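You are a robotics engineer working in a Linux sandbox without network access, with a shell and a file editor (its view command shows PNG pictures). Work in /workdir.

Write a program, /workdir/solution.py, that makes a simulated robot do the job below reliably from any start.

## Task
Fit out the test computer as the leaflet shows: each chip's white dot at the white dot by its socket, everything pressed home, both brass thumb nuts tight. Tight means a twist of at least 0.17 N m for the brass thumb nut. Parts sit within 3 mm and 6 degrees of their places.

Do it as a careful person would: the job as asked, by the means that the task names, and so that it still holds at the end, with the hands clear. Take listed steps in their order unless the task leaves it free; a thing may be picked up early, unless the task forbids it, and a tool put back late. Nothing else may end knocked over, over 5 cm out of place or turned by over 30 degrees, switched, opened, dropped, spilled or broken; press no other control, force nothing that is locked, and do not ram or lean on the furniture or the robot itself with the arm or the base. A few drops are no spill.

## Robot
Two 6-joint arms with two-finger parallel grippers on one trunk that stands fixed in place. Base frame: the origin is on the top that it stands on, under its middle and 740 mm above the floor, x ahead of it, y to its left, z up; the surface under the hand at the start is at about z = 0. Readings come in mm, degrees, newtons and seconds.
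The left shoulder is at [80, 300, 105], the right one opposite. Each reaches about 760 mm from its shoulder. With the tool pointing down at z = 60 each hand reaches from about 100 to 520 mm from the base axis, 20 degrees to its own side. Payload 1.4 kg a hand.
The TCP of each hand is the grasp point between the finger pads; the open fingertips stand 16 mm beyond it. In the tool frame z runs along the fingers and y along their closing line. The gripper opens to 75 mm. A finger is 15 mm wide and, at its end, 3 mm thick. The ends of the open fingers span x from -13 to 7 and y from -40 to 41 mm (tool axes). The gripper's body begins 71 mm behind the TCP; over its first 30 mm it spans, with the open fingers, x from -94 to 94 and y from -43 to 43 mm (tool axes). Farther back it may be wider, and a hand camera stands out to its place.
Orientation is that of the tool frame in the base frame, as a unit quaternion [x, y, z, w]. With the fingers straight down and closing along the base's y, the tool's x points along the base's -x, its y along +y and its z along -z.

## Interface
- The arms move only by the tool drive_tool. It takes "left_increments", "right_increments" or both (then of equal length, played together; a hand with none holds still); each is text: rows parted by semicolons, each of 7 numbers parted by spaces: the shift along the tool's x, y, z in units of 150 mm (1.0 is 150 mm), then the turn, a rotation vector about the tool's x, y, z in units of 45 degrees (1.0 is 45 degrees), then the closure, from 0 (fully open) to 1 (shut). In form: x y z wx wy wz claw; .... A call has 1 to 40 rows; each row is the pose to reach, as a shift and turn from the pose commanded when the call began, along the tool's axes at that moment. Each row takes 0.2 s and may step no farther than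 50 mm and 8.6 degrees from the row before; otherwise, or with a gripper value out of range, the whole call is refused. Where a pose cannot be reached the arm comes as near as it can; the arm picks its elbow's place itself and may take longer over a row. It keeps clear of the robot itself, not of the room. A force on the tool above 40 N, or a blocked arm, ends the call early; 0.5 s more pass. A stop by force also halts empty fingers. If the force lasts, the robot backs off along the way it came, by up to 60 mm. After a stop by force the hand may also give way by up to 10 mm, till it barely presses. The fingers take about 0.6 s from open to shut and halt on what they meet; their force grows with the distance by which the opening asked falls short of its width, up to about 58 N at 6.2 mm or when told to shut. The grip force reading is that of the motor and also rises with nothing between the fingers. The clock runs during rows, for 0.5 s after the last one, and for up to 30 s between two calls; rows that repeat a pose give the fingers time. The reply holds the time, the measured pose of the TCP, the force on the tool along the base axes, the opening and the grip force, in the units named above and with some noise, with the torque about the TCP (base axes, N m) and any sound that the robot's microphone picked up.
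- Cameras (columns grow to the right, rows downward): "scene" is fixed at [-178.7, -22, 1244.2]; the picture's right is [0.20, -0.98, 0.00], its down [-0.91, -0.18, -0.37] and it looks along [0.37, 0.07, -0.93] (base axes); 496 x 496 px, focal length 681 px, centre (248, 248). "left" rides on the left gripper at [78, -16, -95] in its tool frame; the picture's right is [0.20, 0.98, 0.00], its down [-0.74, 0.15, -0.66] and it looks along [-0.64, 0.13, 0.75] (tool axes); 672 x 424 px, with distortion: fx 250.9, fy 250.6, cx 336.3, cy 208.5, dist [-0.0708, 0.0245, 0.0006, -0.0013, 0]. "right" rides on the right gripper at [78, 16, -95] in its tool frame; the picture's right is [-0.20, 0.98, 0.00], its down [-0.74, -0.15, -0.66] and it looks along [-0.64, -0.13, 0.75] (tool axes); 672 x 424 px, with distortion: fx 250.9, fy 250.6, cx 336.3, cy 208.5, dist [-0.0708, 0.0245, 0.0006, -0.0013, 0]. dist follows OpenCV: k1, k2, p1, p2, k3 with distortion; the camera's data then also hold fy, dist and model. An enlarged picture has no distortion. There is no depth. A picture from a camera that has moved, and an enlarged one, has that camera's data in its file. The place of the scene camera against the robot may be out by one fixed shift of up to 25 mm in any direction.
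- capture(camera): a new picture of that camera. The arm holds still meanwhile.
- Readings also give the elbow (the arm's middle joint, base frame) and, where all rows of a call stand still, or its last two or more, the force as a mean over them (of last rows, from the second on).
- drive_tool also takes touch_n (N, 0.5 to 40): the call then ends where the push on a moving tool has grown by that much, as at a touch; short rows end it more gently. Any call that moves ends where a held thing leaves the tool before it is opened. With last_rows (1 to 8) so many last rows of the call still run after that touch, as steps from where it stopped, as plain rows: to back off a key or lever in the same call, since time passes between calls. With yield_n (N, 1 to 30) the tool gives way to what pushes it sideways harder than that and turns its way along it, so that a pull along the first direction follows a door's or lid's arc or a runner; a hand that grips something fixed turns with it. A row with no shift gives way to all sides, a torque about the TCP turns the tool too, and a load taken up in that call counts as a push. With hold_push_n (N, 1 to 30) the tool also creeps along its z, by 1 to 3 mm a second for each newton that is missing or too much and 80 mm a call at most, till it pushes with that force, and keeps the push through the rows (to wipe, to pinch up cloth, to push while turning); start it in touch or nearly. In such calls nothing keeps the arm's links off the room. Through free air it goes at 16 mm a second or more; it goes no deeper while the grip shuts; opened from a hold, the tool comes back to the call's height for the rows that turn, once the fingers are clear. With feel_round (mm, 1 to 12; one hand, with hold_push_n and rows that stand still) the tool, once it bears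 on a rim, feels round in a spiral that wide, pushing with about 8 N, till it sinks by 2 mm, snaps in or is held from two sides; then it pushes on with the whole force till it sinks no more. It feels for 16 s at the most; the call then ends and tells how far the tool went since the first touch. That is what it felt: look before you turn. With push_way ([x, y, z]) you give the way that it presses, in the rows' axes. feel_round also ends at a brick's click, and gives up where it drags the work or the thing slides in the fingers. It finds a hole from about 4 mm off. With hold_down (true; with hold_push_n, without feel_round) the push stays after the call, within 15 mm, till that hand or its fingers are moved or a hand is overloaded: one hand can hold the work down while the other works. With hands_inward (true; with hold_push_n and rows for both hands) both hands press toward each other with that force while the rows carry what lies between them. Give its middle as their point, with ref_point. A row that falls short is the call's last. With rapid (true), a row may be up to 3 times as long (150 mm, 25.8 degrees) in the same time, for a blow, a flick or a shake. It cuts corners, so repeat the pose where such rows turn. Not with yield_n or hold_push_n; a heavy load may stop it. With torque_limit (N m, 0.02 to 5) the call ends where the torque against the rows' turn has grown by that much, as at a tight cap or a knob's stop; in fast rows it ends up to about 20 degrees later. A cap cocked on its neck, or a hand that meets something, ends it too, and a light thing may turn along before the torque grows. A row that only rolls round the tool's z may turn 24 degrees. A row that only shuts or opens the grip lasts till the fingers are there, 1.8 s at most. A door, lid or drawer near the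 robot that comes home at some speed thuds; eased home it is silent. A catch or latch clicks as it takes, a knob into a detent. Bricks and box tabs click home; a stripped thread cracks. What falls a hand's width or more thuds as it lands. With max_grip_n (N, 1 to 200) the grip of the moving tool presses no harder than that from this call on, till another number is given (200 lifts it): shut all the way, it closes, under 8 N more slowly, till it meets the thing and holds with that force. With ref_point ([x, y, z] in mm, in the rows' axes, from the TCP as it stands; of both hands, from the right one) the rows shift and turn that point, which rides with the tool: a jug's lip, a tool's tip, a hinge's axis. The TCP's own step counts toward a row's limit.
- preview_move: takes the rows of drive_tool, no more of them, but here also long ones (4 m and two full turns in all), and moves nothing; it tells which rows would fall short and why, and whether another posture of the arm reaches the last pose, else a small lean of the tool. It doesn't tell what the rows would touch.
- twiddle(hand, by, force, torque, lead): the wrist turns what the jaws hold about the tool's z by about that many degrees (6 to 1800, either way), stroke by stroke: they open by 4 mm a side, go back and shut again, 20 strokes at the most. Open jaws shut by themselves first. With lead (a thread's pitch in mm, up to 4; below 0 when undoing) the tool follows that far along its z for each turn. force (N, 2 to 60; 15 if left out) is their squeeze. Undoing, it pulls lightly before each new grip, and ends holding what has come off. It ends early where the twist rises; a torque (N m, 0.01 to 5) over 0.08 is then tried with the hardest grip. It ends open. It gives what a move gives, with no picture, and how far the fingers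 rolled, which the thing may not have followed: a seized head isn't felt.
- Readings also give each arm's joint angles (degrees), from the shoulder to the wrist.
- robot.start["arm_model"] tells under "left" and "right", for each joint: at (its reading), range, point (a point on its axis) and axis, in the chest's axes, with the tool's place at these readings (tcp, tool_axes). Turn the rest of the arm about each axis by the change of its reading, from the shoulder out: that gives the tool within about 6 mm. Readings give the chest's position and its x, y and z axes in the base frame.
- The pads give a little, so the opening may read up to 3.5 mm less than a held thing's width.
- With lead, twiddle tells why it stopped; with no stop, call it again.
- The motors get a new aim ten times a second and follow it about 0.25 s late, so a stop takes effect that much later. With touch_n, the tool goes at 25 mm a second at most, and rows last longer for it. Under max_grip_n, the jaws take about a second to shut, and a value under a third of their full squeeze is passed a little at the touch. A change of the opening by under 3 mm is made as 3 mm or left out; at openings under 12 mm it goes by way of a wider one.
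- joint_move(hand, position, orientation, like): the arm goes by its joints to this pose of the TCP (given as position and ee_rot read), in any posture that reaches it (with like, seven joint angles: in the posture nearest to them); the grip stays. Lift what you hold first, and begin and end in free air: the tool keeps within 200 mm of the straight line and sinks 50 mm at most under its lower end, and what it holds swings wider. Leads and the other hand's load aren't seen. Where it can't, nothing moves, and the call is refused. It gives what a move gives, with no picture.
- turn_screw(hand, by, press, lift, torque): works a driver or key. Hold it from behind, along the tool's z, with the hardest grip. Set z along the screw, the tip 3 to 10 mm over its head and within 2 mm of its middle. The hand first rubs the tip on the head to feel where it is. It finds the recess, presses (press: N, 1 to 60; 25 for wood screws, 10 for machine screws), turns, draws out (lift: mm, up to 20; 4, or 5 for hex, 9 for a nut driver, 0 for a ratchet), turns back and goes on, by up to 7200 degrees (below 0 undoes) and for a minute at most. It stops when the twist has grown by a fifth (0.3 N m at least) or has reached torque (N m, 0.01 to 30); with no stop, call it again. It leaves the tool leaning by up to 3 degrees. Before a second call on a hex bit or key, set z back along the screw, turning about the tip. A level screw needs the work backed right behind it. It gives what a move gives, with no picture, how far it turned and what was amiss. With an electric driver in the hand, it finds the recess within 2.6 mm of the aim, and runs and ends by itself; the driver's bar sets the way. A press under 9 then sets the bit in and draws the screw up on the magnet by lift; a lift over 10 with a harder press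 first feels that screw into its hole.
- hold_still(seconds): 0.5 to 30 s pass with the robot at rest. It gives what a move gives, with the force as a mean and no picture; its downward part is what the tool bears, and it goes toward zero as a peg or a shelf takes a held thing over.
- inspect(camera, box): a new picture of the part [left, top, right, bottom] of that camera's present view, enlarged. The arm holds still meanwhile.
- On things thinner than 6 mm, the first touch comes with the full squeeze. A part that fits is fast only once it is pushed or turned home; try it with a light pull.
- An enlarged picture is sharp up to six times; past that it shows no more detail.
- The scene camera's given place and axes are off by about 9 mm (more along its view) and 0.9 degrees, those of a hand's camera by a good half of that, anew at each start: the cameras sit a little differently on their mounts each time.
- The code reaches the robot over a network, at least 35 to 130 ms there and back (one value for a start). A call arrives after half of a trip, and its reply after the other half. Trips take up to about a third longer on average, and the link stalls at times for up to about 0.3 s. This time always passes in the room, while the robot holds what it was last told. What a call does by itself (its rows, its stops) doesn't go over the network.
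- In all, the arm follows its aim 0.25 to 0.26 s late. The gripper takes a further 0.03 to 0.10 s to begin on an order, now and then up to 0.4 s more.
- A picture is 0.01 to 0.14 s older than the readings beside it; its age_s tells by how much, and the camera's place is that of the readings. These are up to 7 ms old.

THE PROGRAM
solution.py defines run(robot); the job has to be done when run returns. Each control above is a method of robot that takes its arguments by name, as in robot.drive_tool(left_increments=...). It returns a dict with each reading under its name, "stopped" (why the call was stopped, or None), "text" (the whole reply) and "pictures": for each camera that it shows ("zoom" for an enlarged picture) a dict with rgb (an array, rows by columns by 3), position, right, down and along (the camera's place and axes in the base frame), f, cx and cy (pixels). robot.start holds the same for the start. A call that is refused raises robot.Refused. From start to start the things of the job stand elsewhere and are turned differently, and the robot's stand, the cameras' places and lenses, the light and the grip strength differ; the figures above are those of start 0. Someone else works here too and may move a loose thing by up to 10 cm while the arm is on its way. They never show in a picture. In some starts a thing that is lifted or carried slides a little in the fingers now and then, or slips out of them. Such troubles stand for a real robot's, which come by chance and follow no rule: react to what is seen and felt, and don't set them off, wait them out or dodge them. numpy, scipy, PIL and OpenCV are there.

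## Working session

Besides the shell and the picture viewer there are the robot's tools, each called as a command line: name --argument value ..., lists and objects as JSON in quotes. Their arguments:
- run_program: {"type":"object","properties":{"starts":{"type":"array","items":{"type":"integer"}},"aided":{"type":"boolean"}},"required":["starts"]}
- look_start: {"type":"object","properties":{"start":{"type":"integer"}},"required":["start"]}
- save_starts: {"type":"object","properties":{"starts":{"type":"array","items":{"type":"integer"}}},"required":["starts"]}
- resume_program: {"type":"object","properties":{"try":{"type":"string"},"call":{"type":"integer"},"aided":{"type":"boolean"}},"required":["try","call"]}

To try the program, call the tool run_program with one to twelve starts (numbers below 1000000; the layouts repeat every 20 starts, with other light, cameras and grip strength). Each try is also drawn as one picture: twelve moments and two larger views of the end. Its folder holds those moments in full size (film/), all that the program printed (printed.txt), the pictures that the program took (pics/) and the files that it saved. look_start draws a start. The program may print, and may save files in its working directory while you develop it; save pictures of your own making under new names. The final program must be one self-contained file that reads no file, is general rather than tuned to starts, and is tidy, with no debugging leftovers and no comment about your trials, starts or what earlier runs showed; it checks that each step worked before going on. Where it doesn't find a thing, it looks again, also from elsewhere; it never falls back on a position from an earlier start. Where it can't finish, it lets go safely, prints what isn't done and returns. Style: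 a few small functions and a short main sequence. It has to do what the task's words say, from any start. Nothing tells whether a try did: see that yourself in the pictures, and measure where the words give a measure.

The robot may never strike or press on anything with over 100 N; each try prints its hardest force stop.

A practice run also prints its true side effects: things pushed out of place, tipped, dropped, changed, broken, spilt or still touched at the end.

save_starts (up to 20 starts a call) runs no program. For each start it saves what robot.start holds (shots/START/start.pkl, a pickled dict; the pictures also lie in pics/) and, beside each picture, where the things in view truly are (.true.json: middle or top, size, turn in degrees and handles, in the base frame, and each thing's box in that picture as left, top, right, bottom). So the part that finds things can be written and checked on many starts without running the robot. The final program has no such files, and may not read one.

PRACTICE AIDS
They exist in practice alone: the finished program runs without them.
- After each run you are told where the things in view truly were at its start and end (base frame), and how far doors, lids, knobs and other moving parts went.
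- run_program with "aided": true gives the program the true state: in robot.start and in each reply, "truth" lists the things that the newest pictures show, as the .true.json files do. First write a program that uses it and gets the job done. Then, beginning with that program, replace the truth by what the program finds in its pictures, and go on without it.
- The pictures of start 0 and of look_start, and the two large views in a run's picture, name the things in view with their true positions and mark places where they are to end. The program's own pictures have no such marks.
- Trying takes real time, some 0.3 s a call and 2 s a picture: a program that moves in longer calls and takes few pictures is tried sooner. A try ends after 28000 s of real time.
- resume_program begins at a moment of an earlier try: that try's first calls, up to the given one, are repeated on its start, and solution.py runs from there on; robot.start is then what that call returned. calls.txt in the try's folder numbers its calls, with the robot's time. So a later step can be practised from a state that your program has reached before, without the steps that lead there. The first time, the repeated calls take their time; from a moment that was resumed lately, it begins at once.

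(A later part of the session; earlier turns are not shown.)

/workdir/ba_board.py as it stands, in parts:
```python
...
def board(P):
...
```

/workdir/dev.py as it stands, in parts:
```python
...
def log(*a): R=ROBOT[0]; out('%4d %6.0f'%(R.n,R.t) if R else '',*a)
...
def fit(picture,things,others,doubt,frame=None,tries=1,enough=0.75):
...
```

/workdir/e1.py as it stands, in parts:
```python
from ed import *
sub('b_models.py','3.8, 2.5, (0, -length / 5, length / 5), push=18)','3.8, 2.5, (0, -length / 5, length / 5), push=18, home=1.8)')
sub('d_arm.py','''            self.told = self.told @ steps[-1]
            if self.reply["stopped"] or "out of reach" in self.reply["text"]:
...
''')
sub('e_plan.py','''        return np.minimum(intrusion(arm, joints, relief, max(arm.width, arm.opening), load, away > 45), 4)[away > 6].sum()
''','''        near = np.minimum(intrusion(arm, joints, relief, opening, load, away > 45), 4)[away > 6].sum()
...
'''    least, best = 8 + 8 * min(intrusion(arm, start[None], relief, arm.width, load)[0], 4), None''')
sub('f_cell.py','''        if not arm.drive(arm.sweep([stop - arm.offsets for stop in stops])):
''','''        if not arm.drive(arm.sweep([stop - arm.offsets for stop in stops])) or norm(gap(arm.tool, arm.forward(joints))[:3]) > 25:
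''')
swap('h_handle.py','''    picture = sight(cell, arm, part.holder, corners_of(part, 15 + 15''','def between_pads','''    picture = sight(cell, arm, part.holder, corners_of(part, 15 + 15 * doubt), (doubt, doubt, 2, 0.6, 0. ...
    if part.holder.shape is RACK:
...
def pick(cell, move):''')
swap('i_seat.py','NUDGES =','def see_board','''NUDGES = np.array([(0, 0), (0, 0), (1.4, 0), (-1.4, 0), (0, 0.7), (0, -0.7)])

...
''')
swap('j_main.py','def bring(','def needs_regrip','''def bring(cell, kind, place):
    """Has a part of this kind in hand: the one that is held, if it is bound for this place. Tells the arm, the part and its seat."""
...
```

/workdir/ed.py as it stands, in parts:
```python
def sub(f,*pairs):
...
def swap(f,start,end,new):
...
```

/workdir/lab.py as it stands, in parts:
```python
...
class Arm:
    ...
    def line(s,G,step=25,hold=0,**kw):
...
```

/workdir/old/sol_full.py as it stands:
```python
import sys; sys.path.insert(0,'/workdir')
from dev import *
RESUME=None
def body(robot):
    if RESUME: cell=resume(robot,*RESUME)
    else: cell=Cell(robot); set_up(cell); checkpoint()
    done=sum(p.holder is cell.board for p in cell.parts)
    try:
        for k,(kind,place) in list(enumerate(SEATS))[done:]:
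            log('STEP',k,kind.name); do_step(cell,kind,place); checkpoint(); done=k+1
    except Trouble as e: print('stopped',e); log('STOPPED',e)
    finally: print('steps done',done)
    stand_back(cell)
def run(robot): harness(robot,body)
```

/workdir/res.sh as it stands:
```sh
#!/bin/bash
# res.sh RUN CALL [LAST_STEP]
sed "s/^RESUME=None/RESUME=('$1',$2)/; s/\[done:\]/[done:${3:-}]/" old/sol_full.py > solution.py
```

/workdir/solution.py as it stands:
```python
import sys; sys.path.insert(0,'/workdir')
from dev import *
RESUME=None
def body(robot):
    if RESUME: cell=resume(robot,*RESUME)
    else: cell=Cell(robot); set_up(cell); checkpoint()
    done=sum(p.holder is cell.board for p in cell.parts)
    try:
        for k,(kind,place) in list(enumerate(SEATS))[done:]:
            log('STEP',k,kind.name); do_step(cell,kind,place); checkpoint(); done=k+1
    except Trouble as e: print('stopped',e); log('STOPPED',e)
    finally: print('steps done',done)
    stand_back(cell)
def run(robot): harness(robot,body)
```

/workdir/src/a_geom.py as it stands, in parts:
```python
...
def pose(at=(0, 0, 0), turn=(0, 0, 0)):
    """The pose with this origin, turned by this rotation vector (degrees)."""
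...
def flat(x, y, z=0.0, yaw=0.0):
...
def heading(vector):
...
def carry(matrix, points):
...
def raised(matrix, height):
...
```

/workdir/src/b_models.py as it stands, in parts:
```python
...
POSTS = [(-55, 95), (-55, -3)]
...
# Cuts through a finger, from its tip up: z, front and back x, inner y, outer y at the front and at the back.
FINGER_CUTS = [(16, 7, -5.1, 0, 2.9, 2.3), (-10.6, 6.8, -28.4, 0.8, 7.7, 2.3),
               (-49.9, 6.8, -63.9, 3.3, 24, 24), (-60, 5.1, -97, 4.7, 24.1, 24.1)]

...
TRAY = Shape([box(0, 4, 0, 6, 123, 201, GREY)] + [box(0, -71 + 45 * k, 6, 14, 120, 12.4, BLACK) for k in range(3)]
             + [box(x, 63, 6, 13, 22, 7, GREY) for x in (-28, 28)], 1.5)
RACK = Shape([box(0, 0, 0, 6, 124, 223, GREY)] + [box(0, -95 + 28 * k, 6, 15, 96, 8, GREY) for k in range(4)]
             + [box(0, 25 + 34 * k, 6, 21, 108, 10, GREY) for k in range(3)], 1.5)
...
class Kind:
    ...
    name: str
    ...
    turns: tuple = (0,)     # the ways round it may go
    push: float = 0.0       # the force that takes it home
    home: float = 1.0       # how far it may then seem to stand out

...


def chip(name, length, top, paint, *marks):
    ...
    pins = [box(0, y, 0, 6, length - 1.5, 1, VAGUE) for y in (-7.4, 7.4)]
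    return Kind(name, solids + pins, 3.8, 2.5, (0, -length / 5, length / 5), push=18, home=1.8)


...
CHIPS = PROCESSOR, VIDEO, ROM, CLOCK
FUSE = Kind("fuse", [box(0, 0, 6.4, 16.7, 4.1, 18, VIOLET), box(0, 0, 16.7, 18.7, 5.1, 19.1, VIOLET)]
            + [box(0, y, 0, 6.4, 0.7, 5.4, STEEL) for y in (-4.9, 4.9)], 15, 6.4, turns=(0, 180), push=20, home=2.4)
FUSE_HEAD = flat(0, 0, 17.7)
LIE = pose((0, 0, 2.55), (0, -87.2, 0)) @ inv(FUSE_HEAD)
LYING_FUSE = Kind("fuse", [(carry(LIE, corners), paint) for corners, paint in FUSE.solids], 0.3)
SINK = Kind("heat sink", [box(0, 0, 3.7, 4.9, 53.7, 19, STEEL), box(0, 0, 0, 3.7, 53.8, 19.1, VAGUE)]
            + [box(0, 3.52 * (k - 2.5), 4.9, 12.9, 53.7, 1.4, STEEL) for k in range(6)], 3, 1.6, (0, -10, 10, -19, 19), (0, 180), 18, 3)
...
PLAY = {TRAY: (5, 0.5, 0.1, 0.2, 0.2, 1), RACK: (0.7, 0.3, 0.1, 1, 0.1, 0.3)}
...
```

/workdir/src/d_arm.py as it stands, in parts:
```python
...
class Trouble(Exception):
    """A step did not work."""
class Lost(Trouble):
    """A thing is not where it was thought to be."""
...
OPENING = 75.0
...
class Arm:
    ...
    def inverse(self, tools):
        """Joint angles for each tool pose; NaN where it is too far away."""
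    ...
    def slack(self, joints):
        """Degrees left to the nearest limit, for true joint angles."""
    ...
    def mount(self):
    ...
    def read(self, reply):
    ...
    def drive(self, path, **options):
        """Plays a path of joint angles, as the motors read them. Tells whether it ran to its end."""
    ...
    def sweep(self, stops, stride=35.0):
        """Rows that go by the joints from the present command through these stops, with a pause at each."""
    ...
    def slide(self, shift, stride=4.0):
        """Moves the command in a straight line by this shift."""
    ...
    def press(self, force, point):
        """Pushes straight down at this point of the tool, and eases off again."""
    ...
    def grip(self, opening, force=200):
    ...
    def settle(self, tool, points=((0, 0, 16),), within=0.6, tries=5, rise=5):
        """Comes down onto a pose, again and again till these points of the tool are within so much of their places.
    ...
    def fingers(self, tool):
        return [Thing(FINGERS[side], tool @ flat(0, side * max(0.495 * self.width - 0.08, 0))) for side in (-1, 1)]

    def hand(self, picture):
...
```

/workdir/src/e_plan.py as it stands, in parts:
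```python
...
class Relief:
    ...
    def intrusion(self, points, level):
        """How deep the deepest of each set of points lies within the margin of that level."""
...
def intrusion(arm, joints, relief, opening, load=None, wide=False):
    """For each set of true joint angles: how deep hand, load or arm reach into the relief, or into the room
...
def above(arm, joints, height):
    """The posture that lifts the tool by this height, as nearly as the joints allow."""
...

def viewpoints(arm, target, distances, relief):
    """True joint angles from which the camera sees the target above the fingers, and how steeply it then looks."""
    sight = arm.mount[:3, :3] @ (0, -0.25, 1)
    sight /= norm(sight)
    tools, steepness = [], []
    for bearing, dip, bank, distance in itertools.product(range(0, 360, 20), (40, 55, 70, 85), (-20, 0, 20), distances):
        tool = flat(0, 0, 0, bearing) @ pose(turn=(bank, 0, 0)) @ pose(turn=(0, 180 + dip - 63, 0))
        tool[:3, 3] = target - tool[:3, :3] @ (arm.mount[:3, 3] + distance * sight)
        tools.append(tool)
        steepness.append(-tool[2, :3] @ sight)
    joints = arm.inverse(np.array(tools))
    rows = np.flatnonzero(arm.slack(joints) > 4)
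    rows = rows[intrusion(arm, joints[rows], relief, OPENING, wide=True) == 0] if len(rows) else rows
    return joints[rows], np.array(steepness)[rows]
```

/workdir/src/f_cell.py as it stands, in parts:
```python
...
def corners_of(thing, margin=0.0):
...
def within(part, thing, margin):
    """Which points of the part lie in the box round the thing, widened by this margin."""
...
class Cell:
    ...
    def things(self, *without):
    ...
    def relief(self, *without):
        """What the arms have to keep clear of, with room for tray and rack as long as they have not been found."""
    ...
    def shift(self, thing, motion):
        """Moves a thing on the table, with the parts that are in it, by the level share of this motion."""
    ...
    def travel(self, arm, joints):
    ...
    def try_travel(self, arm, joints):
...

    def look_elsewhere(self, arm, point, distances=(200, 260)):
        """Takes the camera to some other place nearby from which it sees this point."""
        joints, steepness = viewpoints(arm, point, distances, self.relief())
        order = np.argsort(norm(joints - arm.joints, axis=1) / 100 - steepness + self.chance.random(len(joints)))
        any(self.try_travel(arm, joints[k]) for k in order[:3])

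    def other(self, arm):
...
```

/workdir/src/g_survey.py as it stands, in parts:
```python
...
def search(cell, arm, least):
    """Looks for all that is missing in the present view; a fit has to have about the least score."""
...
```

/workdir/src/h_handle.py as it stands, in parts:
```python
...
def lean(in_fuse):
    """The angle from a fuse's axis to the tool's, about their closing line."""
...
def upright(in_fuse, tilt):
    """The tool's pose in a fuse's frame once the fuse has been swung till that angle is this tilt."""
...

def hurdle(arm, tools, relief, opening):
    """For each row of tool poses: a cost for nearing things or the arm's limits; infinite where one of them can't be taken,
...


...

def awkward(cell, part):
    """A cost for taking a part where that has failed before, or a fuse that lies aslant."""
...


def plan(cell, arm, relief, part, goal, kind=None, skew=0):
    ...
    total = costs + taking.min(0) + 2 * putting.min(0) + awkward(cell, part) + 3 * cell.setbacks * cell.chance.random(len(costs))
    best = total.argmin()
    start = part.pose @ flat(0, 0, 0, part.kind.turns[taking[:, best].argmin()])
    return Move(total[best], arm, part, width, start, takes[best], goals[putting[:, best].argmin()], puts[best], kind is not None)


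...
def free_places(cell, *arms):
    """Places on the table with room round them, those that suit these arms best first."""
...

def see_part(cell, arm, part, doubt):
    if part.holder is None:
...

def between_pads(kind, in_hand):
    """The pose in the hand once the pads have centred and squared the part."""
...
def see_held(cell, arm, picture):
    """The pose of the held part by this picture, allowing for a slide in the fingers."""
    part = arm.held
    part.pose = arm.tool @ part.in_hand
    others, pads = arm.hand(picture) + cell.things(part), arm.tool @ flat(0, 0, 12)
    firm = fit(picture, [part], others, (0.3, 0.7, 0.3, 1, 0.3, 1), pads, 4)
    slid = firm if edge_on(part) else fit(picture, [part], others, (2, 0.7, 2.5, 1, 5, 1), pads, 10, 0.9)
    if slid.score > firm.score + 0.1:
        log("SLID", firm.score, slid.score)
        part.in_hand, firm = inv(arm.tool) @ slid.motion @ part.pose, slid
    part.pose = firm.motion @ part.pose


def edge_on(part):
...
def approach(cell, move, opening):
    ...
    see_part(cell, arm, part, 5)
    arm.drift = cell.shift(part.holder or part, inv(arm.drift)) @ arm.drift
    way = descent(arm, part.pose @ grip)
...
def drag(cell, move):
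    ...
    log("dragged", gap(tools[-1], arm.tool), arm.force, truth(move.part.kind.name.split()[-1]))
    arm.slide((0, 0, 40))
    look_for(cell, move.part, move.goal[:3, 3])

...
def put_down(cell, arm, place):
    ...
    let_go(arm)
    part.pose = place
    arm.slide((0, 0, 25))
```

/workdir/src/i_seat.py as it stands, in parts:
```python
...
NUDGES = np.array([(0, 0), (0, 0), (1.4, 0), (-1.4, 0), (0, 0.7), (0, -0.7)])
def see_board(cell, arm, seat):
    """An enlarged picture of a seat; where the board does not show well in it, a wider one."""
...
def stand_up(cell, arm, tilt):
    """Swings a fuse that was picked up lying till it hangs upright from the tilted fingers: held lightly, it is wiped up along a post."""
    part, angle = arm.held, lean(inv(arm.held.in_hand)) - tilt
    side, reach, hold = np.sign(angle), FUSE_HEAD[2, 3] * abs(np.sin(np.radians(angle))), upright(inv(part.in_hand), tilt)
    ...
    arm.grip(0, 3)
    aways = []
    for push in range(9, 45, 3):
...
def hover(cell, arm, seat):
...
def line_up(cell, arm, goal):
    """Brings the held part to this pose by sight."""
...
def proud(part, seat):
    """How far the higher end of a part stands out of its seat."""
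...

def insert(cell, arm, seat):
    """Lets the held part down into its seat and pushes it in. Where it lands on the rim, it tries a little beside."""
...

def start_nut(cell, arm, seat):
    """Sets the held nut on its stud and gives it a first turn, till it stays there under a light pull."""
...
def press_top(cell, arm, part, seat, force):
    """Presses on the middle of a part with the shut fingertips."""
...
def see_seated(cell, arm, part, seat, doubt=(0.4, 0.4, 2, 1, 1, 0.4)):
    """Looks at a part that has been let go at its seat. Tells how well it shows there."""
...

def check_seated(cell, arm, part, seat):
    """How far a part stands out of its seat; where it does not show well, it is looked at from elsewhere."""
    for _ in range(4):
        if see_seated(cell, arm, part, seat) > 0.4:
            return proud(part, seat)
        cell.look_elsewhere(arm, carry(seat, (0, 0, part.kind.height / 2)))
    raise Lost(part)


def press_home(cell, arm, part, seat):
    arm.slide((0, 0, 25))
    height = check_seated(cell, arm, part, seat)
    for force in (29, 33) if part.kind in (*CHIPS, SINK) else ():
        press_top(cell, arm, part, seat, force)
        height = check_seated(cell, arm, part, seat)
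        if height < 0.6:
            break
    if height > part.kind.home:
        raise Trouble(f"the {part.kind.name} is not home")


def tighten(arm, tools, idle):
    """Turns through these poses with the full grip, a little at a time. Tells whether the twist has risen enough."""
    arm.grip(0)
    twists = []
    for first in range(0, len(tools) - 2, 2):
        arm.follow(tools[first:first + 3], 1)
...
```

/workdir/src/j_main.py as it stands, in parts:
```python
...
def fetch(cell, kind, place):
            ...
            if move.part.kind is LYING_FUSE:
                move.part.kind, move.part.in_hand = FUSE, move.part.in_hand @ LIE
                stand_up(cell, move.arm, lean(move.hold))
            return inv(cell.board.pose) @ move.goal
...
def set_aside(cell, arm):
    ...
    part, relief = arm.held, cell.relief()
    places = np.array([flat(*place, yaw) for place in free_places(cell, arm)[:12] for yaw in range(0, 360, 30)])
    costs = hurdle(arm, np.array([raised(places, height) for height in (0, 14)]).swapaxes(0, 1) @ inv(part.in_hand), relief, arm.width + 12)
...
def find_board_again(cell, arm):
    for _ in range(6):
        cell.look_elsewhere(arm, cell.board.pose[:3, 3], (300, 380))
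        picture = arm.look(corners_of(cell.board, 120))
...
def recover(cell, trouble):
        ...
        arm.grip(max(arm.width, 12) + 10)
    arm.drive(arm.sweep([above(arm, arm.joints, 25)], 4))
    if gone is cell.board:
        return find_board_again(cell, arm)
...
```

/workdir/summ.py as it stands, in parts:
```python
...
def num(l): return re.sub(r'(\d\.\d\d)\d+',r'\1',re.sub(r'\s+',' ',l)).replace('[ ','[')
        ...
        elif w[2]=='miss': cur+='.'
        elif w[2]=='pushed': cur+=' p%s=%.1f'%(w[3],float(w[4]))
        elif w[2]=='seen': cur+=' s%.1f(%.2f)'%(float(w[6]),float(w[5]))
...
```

```bash
cd /workdir && python - <<'E'
import glob,re
for run in sorted(glob.glob('runs/060_*')+glob.glob('runs/056_*')+glob.glob('runs/055_*')+glob.glob('runs/054_*')):
    try: L=open(run+'/log.txt').read().split('\n')
    except: continue
    o=[]
    for i,l in enumerate(L):
        if ' SLID' in l:
            p=re.sub(r'\s+',' ',L[i-1]).split('see_held')[1]; w=l.split()
            if not any(k in p for k in('memory','card')): o.append('%s:%.2f>%s'%(w[0],float(w[3]),re.sub(r' n=\d+| [\d.]+s$','',p)))
    if o: print(run[5:],' | '.join(o[:6]))
E
```

```text
055_start0 208:0.73> ROM 0.87 [0.3 0.2 0.8 2.2 1.1 0.1] | 321:0.59> fuse 0.80 [ 0.2 0.4 1.7 -1.6 -0.9 0.2] | 341:0.54> fuse 0.67 [ 0.6 0.1 -1.3 0.1 -3.1 -0.4] | 348:0.65> fuse 0.91 [ 0.8 -0.2 0.4 -0.1 -3.6 -0.1] | 559:0.63> fuse 0.77 [-0.4 -0.3 -1.3 -0.9 5.6 0.2]
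055_start10 307:0.74> fuse 0.90 [ 1.3 0.4 -1.9 -0. -0.9 -0.2]
055_start11 153:0.67> video chip 0.89 [ 0.1 1.9 -1. 0.7 0.3 0.1] | 189:0.70> ROM 0.86 [ 0.4 2.7 0.5 2.7 -0.2 0.3] | 304:0.46> fuse 0.80 [-0.6 0.3 0.4 0.2 0.7 -0.2] | 351:0.44> fuse 0.84 [ 0.4 -2.6 -0. 2.6 -0.4 0.9] | 356:0.74> fuse 0.85 [ 0.1 1.3 -1.6 2.2 -0.2 -0.2]
055_start15 276:0.26> fuse 0.84 [ 2.1 -0.4 2.1 -0.6 0.1 -0.5] | 297:0.63> fuse 0.78 [ 1.5 0.4 -1.7 0.1 -1.1 -0.4] | 354:0.41> fuse 0.61 [ 0.5 -0.7 -0.3 -3. -1.3 -0.3]
056_start0 216:0.74> ROM 0.89 [ 0.3 0.6 1.6 2.1 -0.1 0.2] | 297:0.30> fuse 0.62 [ 0.9 -0.5 2.3 0. -7.2 -0.2] | 302:0.39> fuse 0.50 [-1.5 0. -0.6 0.3 4.8 0.8] | 362:0.58> fuse 0.95 [-0.9 -0.1 2.5 2.5 -1.5 0. ] | 1421:0.75> thumb nut 0.90 [ 1.5 -2.7 -0.1 -0.1 -0.1 0. ]
056_start10 126:0.77> processor 0.88 [-0.8 -0.7 1. -1.5 -0.5 -0.6] | 279:0.56> fuse 0.86 [-0.9 0. 1.7 1.9 1.4 -0.5] | 317:0.69> fuse 0.91 [-0.5 1.5 -1.4 1.4 -0.7 -0.3] | 330:0.78> fuse 0.90 [-0.6 0.3 -0.2 0.1 0.5 0. ] | 406:0.69> fuse 0.84 [-2. 1.1 -1.2 2.4 2.1 -0.1] | 463:0.70> heat sink 0.81 [-0.4 -0.3 0.1 1.8 0.3 0.2]
056_start11 201:0.76> ROM 0.87 [ 0.5 2.1 1.7 2.2 -0.1 0.5] | 402:0.60> fuse 0.80 [ 2.3 -2.6 -1.8 -1. 0. -0.9] | 404:0.52> fuse 0.91 [ 0.2 -0. 0.1 -0.1 -0.1 0.3] | 406:0.63> fuse 0.83 [-0.4 0. -0.2 0.1 0.2 -0.3] | 410:0.71> fuse 0.84 [ 0.7 -0.3 1.1 0.1 -2.5 0.1] | 425:0.50> heat sink 0.69 [ 0.4 2.4 0.2 0.4 -0.5 0.2]
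056_start19 124:0.74> processor 0.89 [-0.4 0.8 -1.3 -0.9 0.3 0.4] | 382:0.76> fuse 0.86 [-0.5 -1.5 0.6 -2.9 -0.9 -0.2] | 385:0.57> fuse 0.78 [ 0.3 0.7 -0.5 0.6 -0.5 0.1]
056_start9 240:0.53> clock chip 0.73 [-0.2 -1.5 -2.7 -1.5 -0.3 -0.4] | 313:0.55> fuse 0.66 [ 0.2 0.1 -0.8 -0.7 4.5 0.7] | 343:0.65> fuse 0.91 [-1. 0.1 0.4 2. -1.6 0.4]
060_start20 243:0.75> ROM 0.89 [ 0.1 -0.2 0.6 1.4 0.3 0.1] | 337:0.45> fuse 0.85 [-0.8 -0.3 0.6 0.1 -1. -0.2] | 339:0.54> fuse 0.71 [ 0.1 -0.1 0.1 0. -0.1 0. ] | 341:0.58> fuse 0.73 [ 0.2 0.1 0.7 -0.1 -0.5 -0.1] | 345:0.40> fuse 0.89 [-0. -0.3 -0.9 0.1 0.4 0. ] | 393:0.00> fuse 0.43 [-1. -0.9 2. -0.5 -1.6 -0.5]
060_start21 114:0.79> processor 0.89 [-1.3 -1. 1.5 -1. -0.2 -0.7] | 178:0.79> ROM 0.95 [-1.1 0.7 0.2 1.7 0.1 0.4] | 275:0.64> fuse 0.98 [-1.7 1.2 1.6 2.8 1.3 0.5] | 384:0.61> fuse 0.96 [-2.3 1.7 -0.9 2.3 1.1 -0.1]
060_start22 141:0.75> video chip 0.88 [ 0.4 -0.6 -0.2 0.9 0.1 0.1] | 181:0.73> ROM 0.84 [0.6 0. 1.3 2.5 0.1 0.2] | 295:0.69> fuse 0.79 [ 0.6 0.1 -0.8 -0.7 5.4 -0.1] | 343:0.61> fuse 0.71 [ 0.8 0.3 -1.4 -0.1 4.6 0.1] | 365:0.46> fuse 0.57 [-1.9 -0.5 -1.2 -0.6 0.4 0.3] | 384:0.82> heat sink 0.96 [ 0.3 -0.9 0.2 1.4 0.5 0.1]
060_start23 148:0.83> video chip 0.95 [-0. 0.5 -0.6 -0.2 0.4 -0.8] | 271:0.70> fuse 0.81 [-0.1 2.1 -1.4 2.3 1.2 -0.1] | 357:0.62> fuse 0.95 [-0.3 1.5 -0.1 2.8 1.5 0.2] | 371:0.35> fuse 0.89 [ 0.9 0.8 4.2 -0.4 -9.2 -0.4] | 396:0.64> heat sink 0.82 [-0.5 1.8 0.2 -0.1 0.6 0.4]
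060_start24 105:0.52> processor 0.66 [ 1.2 1.3 0.2 1.1 -0.3 0. ]
060_start25 223:0.77> ROM 0.88 [-0.6 0.4 -0.1 1.6 0.6 -0.2] | 307:0.67> fuse 0.79 [-0.6 0.6 -0.2 -0.2 5.2 0.4]
060_start26 211:0.76> ROM 0.89 [-0.9 0.7 0.8 1.6 0.1 0.2] | 276:0.70> fuse 0.90 [ 0.6 -1.4 1.1 -2.9 -1.7 -0.3]
060_start27 185:0.78> ROM 0.89 [-0.1 1.5 1.4 1.6 -0.2 0.2]
060_start28 151:0.75> video chip 0.86 [ 1.3 -2. 1.1 0.3 0.7 0.2] | 184:0.70> ROM 0.83 [ 1.1 -0.8 1.6 1.9 0.4 0.3] | 292:0.23> clock chip 0.85 [ 1.6 -2.9 -0.6 3.8 0.2 -0.7] | 297:0.77> clock chip 0.91 [-0.2 -0.4 -1. -1.2 0.1 -0.1] | 302:0.80> clock chip 0.96 [ 0.2 -0.3 -0.2 -1. 0.2 0.1] | 305:0.80> clock chip 0.96 [ 0.2 -0.1 -0.3 0.3 0. 0.2]
060_start31 213:0.80> ROM 0.92 [-1.2 1. -0.8 1.5 0.2 -0.1] | 309:0.62> fuse 0.84 [ 0.7 -0. -0.4 -0.4 4.2 -0.4] | 320:0.59> fuse 0.76 [ 0. 0.3 -0.1 0.2 -0.9 0.2]
```

```bash
cd /workdir && rm -rf old/src_ctx8 && cp -r src old/src_ctx8 && cat ed.py && python - <<'E'
from ed import *
sub('d_arm.py','side * max(0.495 * self.width - 0.08, 0)','side * max(self.width, 0) / 2')
sub('b_models.py','''[(16, 7, -5.1, 0, 2.9, 2.3), (-10.6, 6.8, -28.4, 0.8, 7.7, 2.3),
               (-49.9, 6.8, -63.9, 3.3, 24, 24),''','''[(16, 7, -5.4, 0, 2.9, 2.3), (-10.6, 6.8, -29.2, 0.8, 7.7, 2.3),
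               (-49.9, 6.8, -65.7, 3.3, 24, 24),''','solids + pins, 3.8,','solids + pins, 3.4,')
sub('f_cell.py','''    def look_elsewhere(self, arm, point, distances=(200, 260)):
        """Takes the camera to some other place nearby from which it sees this point."""
        joints, steepness = viewpoints(arm, point, distances, self.relief())
        order = np.argsort(norm(joints - arm.joints, axis=1) / 100 - steepness + self.chance.random(len(joints)))
        any(self.try_travel(arm, joints[k]) for k in order[:3])
''','''    def look_elsewhere(self, arm, point, along, distances=(200, 260)):
        """Takes the camera to some other place nearby from which it sees this point, if it can along this line."""
        joints, sights = viewpoints(arm, point, distances, self.relief())
        away = norm(joints - arm.joints, axis=1)
        order = np.argsort(away / 100 + 3 * (away < 20) - 2 * abs(sights @ along) + self.chance.random(len(joints)) / 2)
        any(self.try_travel(arm, joints[k]) for k in order[:3])
''')
swap('e_plan.py','def viewpoints(','@@END','''def viewpoints(arm, target, distances, relief):
    """True joint angles from which the camera sees the target above the fingers, and its lines of sight."""
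    sight, tools = arm.mount[:3, :3] @ (0, -0.243, 0.97), []
    for bearing, dip, bank, distance in itertools.product(range(0, 360, 20), (40, 55, 70, 85), (-20, 0, 20), distances):
        tool = flat(0, 0, 0, bearing) @ pose(turn=(bank, 0, 0)) @ pose(turn=(0, 180 + dip - 63, 0))
        tool[:3, 3] = target - tool[:3, :3] @ (arm.mount[:3, 3] + distance * sight)
        tools.append(tool)
    joints = arm.inverse(np.array(tools))
    rows = np.flatnonzero(arm.slack(joints) > 4)
    rows = rows[intrusion(arm, joints[rows], relief, OPENING, wide=True) == 0] if len(rows) else rows
    return joints[rows], np.array(tools)[rows, :3, :3] @ sight
''') if 0 else None
s=open('src/e_plan.py').read(); i=s.index('def viewpoints(')
open('src/e_plan.py','w').write(s[:i]+'''def viewpoints(arm, target, distances, relief):
    """True joint angles from which the camera sees the target above the fingers, and its lines of sight."""
    sight, tools = arm.mount[:3, :3] @ (0, -0.243, 0.97), []
    for bearing, dip, bank, reach in itertools.product(range(0, 360, 20), (40, 55, 70, 85), (-20, 0, 20), distances):
        tool = flat(0, 0, 0, bearing) @ pose(turn=(bank, 0, 0)) @ pose(turn=(0, 180 + dip - 63, 0))
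        tool[:3, 3] = target - tool[:3, :3] @ (arm.mount[:3, 3] + reach * sight)
        tools.append(tool)
    joints = arm.inverse(np.array(tools))
    rows = np.flatnonzero(arm.slack(joints) > 4)
    rows = rows[intrusion(arm, joints[rows], relief, OPENING, wide=True) == 0] if len(rows) else rows
    return joints[rows], np.array(tools)[rows, :3, :3] @ sight


def back_off(arm, height):
    arm.drive(arm.sweep([above(arm, arm.inverse(arm.told), height)], 4))
''')
sub('j_main.py','cell.look_elsewhere(arm, cell.board.pose[:3, 3], (300, 380))','cell.look_elsewhere(arm, cell.board.pose[:3, 3], (0, 0, 1), (300, 380))',
'''    arm.drive(arm.sweep([above(arm, arm.joints, 25)], 4))
''','''    back_off(arm, 25)
''','''                move.part.kind, move.part.in_hand = FUSE, move.part.in_hand @ LIE
                stand_up(cell, move.arm, lean(move.hold))''','''                stand_up(cell, move.arm, lean(move.hold))''','free_places(cell, arm)[:12]','free_places(cell, arm)[:30]')
sub('h_handle.py','''    part.pose = place
    arm.slide((0, 0, 25))''','''    part.pose = place
    back_off(arm, 40)''','''    arm.slide((0, 0, 40))
    look_for''','''    back_off(arm, 40)
    look_for''',
'''def hurdle(''','''def hurdle(''',
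'''def awkward(''','''def wipe(cell, arm, relief, in_fuse, tilt):
    """Where a held fuse can be swung to this tilt: the cost, the pose of the fuse against a post, and its way from there."""
    angle = lean(in_fuse) - tilt
    side, reach = np.sign(angle), FUSE_HEAD[2, 3] * abs(np.sin(np.radians(angle)))
    way = np.array([flat(side * away, 0, height) for away, height in ((reach + 8, -14), (reach + 4, -24), (0, 0), (12, 8))])
    walls = np.array([cell.board.pose @ flat(*post, 60, yaw) @ flat(side * 6.9, 0) for post in POSTS for yaw in range(30, 360, 60)])
    costs = hurdle(arm, walls[:, None] @ way @ upright(in_fuse, tilt), relief, FUSE.width)
    return costs.min(), walls[costs.argmin()], way


def awkward(''',
'''    best = total.argmin()
    start =''','''    for row in np.argsort(total)[:np.isfinite(total).sum()] if kind is FUSE and part.kind is LYING_FUSE else ():
        if row == total.argmin():
            total[row] += wipe(cell, arm, relief, inv(LIE) @ takes[row], tilts[row])[0] // 4 * 4
    best = total.argmin()
    start =''')
swap('h_handle.py','def see_part(','def between_pads(','''def support(cell, part):
    """The holder or the board that a part rests in, else the part itself."""
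    return part.holder or (cell.board if within(part, cell.board, 0).all() else part)


def see_part(cell, arm, part, doubt):
    anchor = support(cell, part)
    if anchor is part:
        return sight(cell, arm, part, corners_of(part, 2.5 * doubt), (doubt, doubt, 2, 0.6, 0.6, doubt), 0.4)
    picture = sight(cell, arm, anchor, corners_of(part, 15 + 15 * doubt), (doubt, doubt, 2, 0.6, 0.6, doubt / 2))
    if anchor.shape is RACK:
        part.pose = flat(*part.pose[:3, 3], heading(part.pose[:, 0]))    # held upright, it does not bind in its slot
        return
    play = PLAY[TRAY][1:] if anchor.shape is TRAY else (doubt / 2, 0.3, 1, 1, 2)
    found = fit(picture, [part], arm.hand(picture) + cell.things(part), (doubt, *play), tries=6)
    if found.score < 0.35:
        raise Lost(part)
    part.pose = found.motion @ part.pose


''')
sub('h_handle.py','cell.shift(part.holder or part, inv(arm.drift))','cell.shift(support(cell, part), inv(arm.drift))')
swap('i_seat.py','    part, angle = arm.held, lean(','    aways = []','''    part = arm.held
    cost, wall, way = wipe(cell, arm, cell.relief(), inv(part.in_hand @ LIE), tilt)
    if cost == np.inf:
        raise Trouble("the fuse can't be stood up")
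    cell.travel(arm, arm.inverse(wall @ way[0] @ upright(inv(part.in_hand @ LIE), tilt)))
    see_held(cell, arm, see_board(cell, arm, wall))
    side, reach, hold = np.sign(way[1, 0, 3]), abs(way[1, 0, 3]) - 4, upright(inv(part.pose @ LIE) @ arm.tool, tilt)
    arm.settle(wall @ way[1] @ hold, within=1)
    part.kind, part.in_hand = FUSE, inv(hold)
    arm.grip(0, 3)
''')
swap('i_seat.py','def insert(','def start_nut(','''def push_in(cell, arm, seat, force):
    """Lets the held part down and pushes. Tells whether it went in: it then sinks under the push, or is seen to be down."""
    part, kind = arm.held, arm.held.kind
    arm.slide((0, 0, -proud(part, seat) - 2), 2)
    landed = arm.tool[2, 3]
    arm.press(force, part.in_hand[:3, 3])
    if kind.depth < 3:
        return True
    if landed - arm.tool[2, 3] > 1.5:
        arm.press(kind.push + 6, part.in_hand[:3, 3])
    sunk = landed - arm.tool[2, 3]
    see_held(cell, arm, see_board(cell, arm, seat))
    log("pushed", force, proud(part, seat), sunk, gap(seat, part.pose), arm.force)
    return proud(part, seat) < kind.home or sunk > 0.55 * kind.depth and proud(part, seat) < kind.depth


def insert(cell, arm, seat):
    """Puts the held part into its seat. Where it lands on the rim, it is tried a little beside, and a little harder."""
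    kind = arm.held.kind
    for attempt, nudge in enumerate(NUDGES[:, ::1 if kind.length > kind.width else -1]):
        hover(cell, arm, seat)
        line_up(cell, arm, seat @ flat(*nudge, kind.depth + 4.5))
        if push_in(cell, arm, seat, kind.push + 4 * (attempt > 0)):
            return
        arm.slide((0, 0, kind.depth + 8))
    raise Trouble(f"the {kind.name} does not go in")


''')
swap('i_seat.py','def check_seated(','def tighten(','''def check_seated(cell, arm, part, seat):
    """How far a part stands out of its seat, as seen from two places; where these differ, a third one decides."""
    heights = []
    for _ in range(6):
        if see_seated(cell, arm, part, seat) > 0.4:
            heights.append(proud(part, seat))
        if len(heights) > 2 or len(heights) == 2 and np.ptp(heights) < 1:
            part.pose = raised(seat, np.clip(np.median(heights), 0, part.kind.depth))
            return np.median(heights)
        cell.look_elsewhere(arm, carry(seat, (0, 0, part.kind.height / 2)), seat[:3, 1])
    raise Lost(part)


def press_home(cell, arm, part, seat):
    arm.slide((0, 0, 25))
    for force in (28, 32) if part.kind in (*CHIPS, SINK) else (0,):
        if force:
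            press_top(cell, arm, part, seat, force)
        height = check_seated(cell, arm, part, seat)
        if height < 0.7:
            break
    if height > part.kind.home:
        raise Trouble(f"the {part.kind.name} is not home")


''')
sub('b_models.py','push: float = 0.0 ','push: float = 3.0 ')
s=open('summ.py').read().replace("cur+=' p%s=%.1f'%(w[3],float(w[4]))","cur+=' p%s=%.1f'%(w[3],float(w[4]))+('' if w[5][0]=='[' else '/%.1f'%float(w[5]))"); open('summ.py','w').write(s)
E
python -c "import dev"; grep -n "viewpoints(" src/*.py dev.py | cut -c1-160
```

```text
def sub(f,*pairs):
    s=open('/workdir/src/'+f).read()
    for a,b in zip(pairs[::2],pairs[1::2]):
        assert a in s,(f,a)
        s=s.replace(a,b)
    open('/workdir/src/'+f,'w').write(s)
def swap(f,start,end,new):
    s=open('/workdir/src/'+f).read(); a=s.index(start); b=s.index(end,a) if end else len(s)
    open('/workdir/src/'+f,'w').write(s[:a]+new+s[b:])
src/e_plan.py:121:def viewpoints(arm, target, distances, relief):
src/f_cell.py:83:        joints, sights = viewpoints(arm, point, distances, self.relief())
src/f_cell.py:105:        views = [viewpoints(arm, target, (190, 250, 330), relief)[0] for target in targets]
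dev.py:116:    target=carry(part.pose,(0,0,part.kind.height/3)); J,st=viewpoints(other,target,(260,),Relief(cell.things(part)+[Thing(ROOM,cell.board.pose)])); C
```

```bash
cd /workdir && python - <<'E'
from ed import *
sub('h_handle.py','tilts[row])[0] // 4 * 4','tilts[row])[0] / 4')
E
./res.sh 060_start27 262 9
```

```text
(no output)
```

resume_program --try "runs/060_start27" --call 262 --aided true

```text
start 27: the program ran to its end; ended at 912 s after 201 calls; force stops 0; side effects: none; picture: runs/061_start27/film.png
truly, at the start (base frame, mm): card clamp bar middle [471.0, 41.0, 4.0], turned -23.0 degrees; processor chip middle [243.0, 260.0, 16.0], turned -87.0 degrees; video chip middle [331.0, 305.0, 16.0], turned 93.0 degrees; test rom chip middle [240.0, 334.0, 16.0], turned 93.0 degrees; test rom chip middle [285.0, 329.0, 16.0], turned -87.0 degrees; clock chip middle [312.0, 244.0, 19.0], turned 154.0 degrees; heat sink middle [475.0, 259.0, 6.0], turned 94.0 degrees; blade fuse middle [180.0, 313.0, 3.0], turned -113.0 degrees; blade fuse middle [92.0, 89.0, 3.0], turned 68.0 degrees; memory module middle [202.0, -192.0, 20.0], turned -98.0 degrees; memory module middle [230.0, -195.0, 20.0], turned -98.0 degrees; memory module middle [257.0, -199.0, 20.0], turned -98.0 degrees; memory module middle [285.0, -203.0, 20.0], turned -98.0 degrees; blue plug-in card middle [354.0, -212.0, 41.0], turned -98.0 degrees; yellow plug-in card middle [388.0, -217.0, 41.0], turned -98.0 degrees; red plug-in card middle [321.0, -208.0, 41.0], turned -98.0 degrees
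truly, at the end (base frame, mm): card clamp bar middle [471.0, 41.0, 4.0], turned -23.0 degrees; processor chip middle [277.0, 118.0, 20.0], turned -90.0 degrees; video chip middle [277.0, 46.0, 20.0], turned -90.0 degrees; test rom chip middle [277.0, -67.0, 20.0], turned -90.0 degrees; test rom chip middle [277.0, -16.0, 20.0], turned -90.0 degrees; clock chip middle [237.0, 122.0, 23.0], turned -90.0 degrees; heat sink middle [277.0, 46.0, 29.0], turned -90.0 degrees; blade fuse middle [239.0, 14.0, 26.0], turned 90.0 degrees; blade fuse middle [239.0, 56.0, 26.0], turned 90.0 degrees; memory module middle [202.0, -192.0, 20.0], turned -98.0 degrees; memory module middle [230.0, -195.0, 20.0], turned -98.0 degrees; memory module middle [400.0, -38.0, 29.0], turned -90.0 degrees; memory module middle [285.0, -203.0, 20.0], turned -98.0 degrees; blue plug-in card middle [354.0, -212.0, 41.0], turned -98.0 degrees; yellow plug-in card middle [388.0, -217.0, 41.0], turned -98.0 degrees; red plug-in card middle [321.0, -208.0, 41.0], turned -98.0 degrees
steps done 9
calls 463 robot s 912 real 204 (in calls 157) cpu 47
```

```bash
cd /workdir && cat > build.py <<'E'
import glob,re,sys
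s=''.join(open(f).read() for f in sorted(glob.glob('/workdir/src/*.py')))
s=''.join(l for l in s.splitlines(True) if not re.match(r'\s*log\(',l))
assert 'truth' not in s and not re.search(r'(?<![.\w])log\(',s)
compile(s,'solution.py','exec'); open(sys.argv[1] if sys.argv[1:] else '/workdir/solution.py','w').write(s); print(len(s.splitlines()),'lines')
E
python build.py old/built.py; python -m pyflakes old/built.py 2>&1 | head; python summ.py '061_*' | cut -c1-300; cp old/sol_full.py solution.py
```

```text
1876 lines
python3.13: No module named pyflakes
== 061_start27
262 #5 fuse R t30 SLID stood-21 SLID.. p20=6.1/0.1... p24=-0.8/5.5 s0.4(0.76) s0.4(0.84)
316 #6 fuse L(relay) t27 R t-30 !!@336 Lost('the fuse is not where it was') look look L t-0 stood-1... p20=0.3/5.0 s0.5(0.90) s0.7(0.76)
393 #7 heat L t-0.... s0.4(0.80) s-0.1(0.99)
429 #8 memor R t-0 H(-1.2,-2.4,0.1).. p22=3.3/4.4 s0.2(0.66) s0.4(0.69)
```

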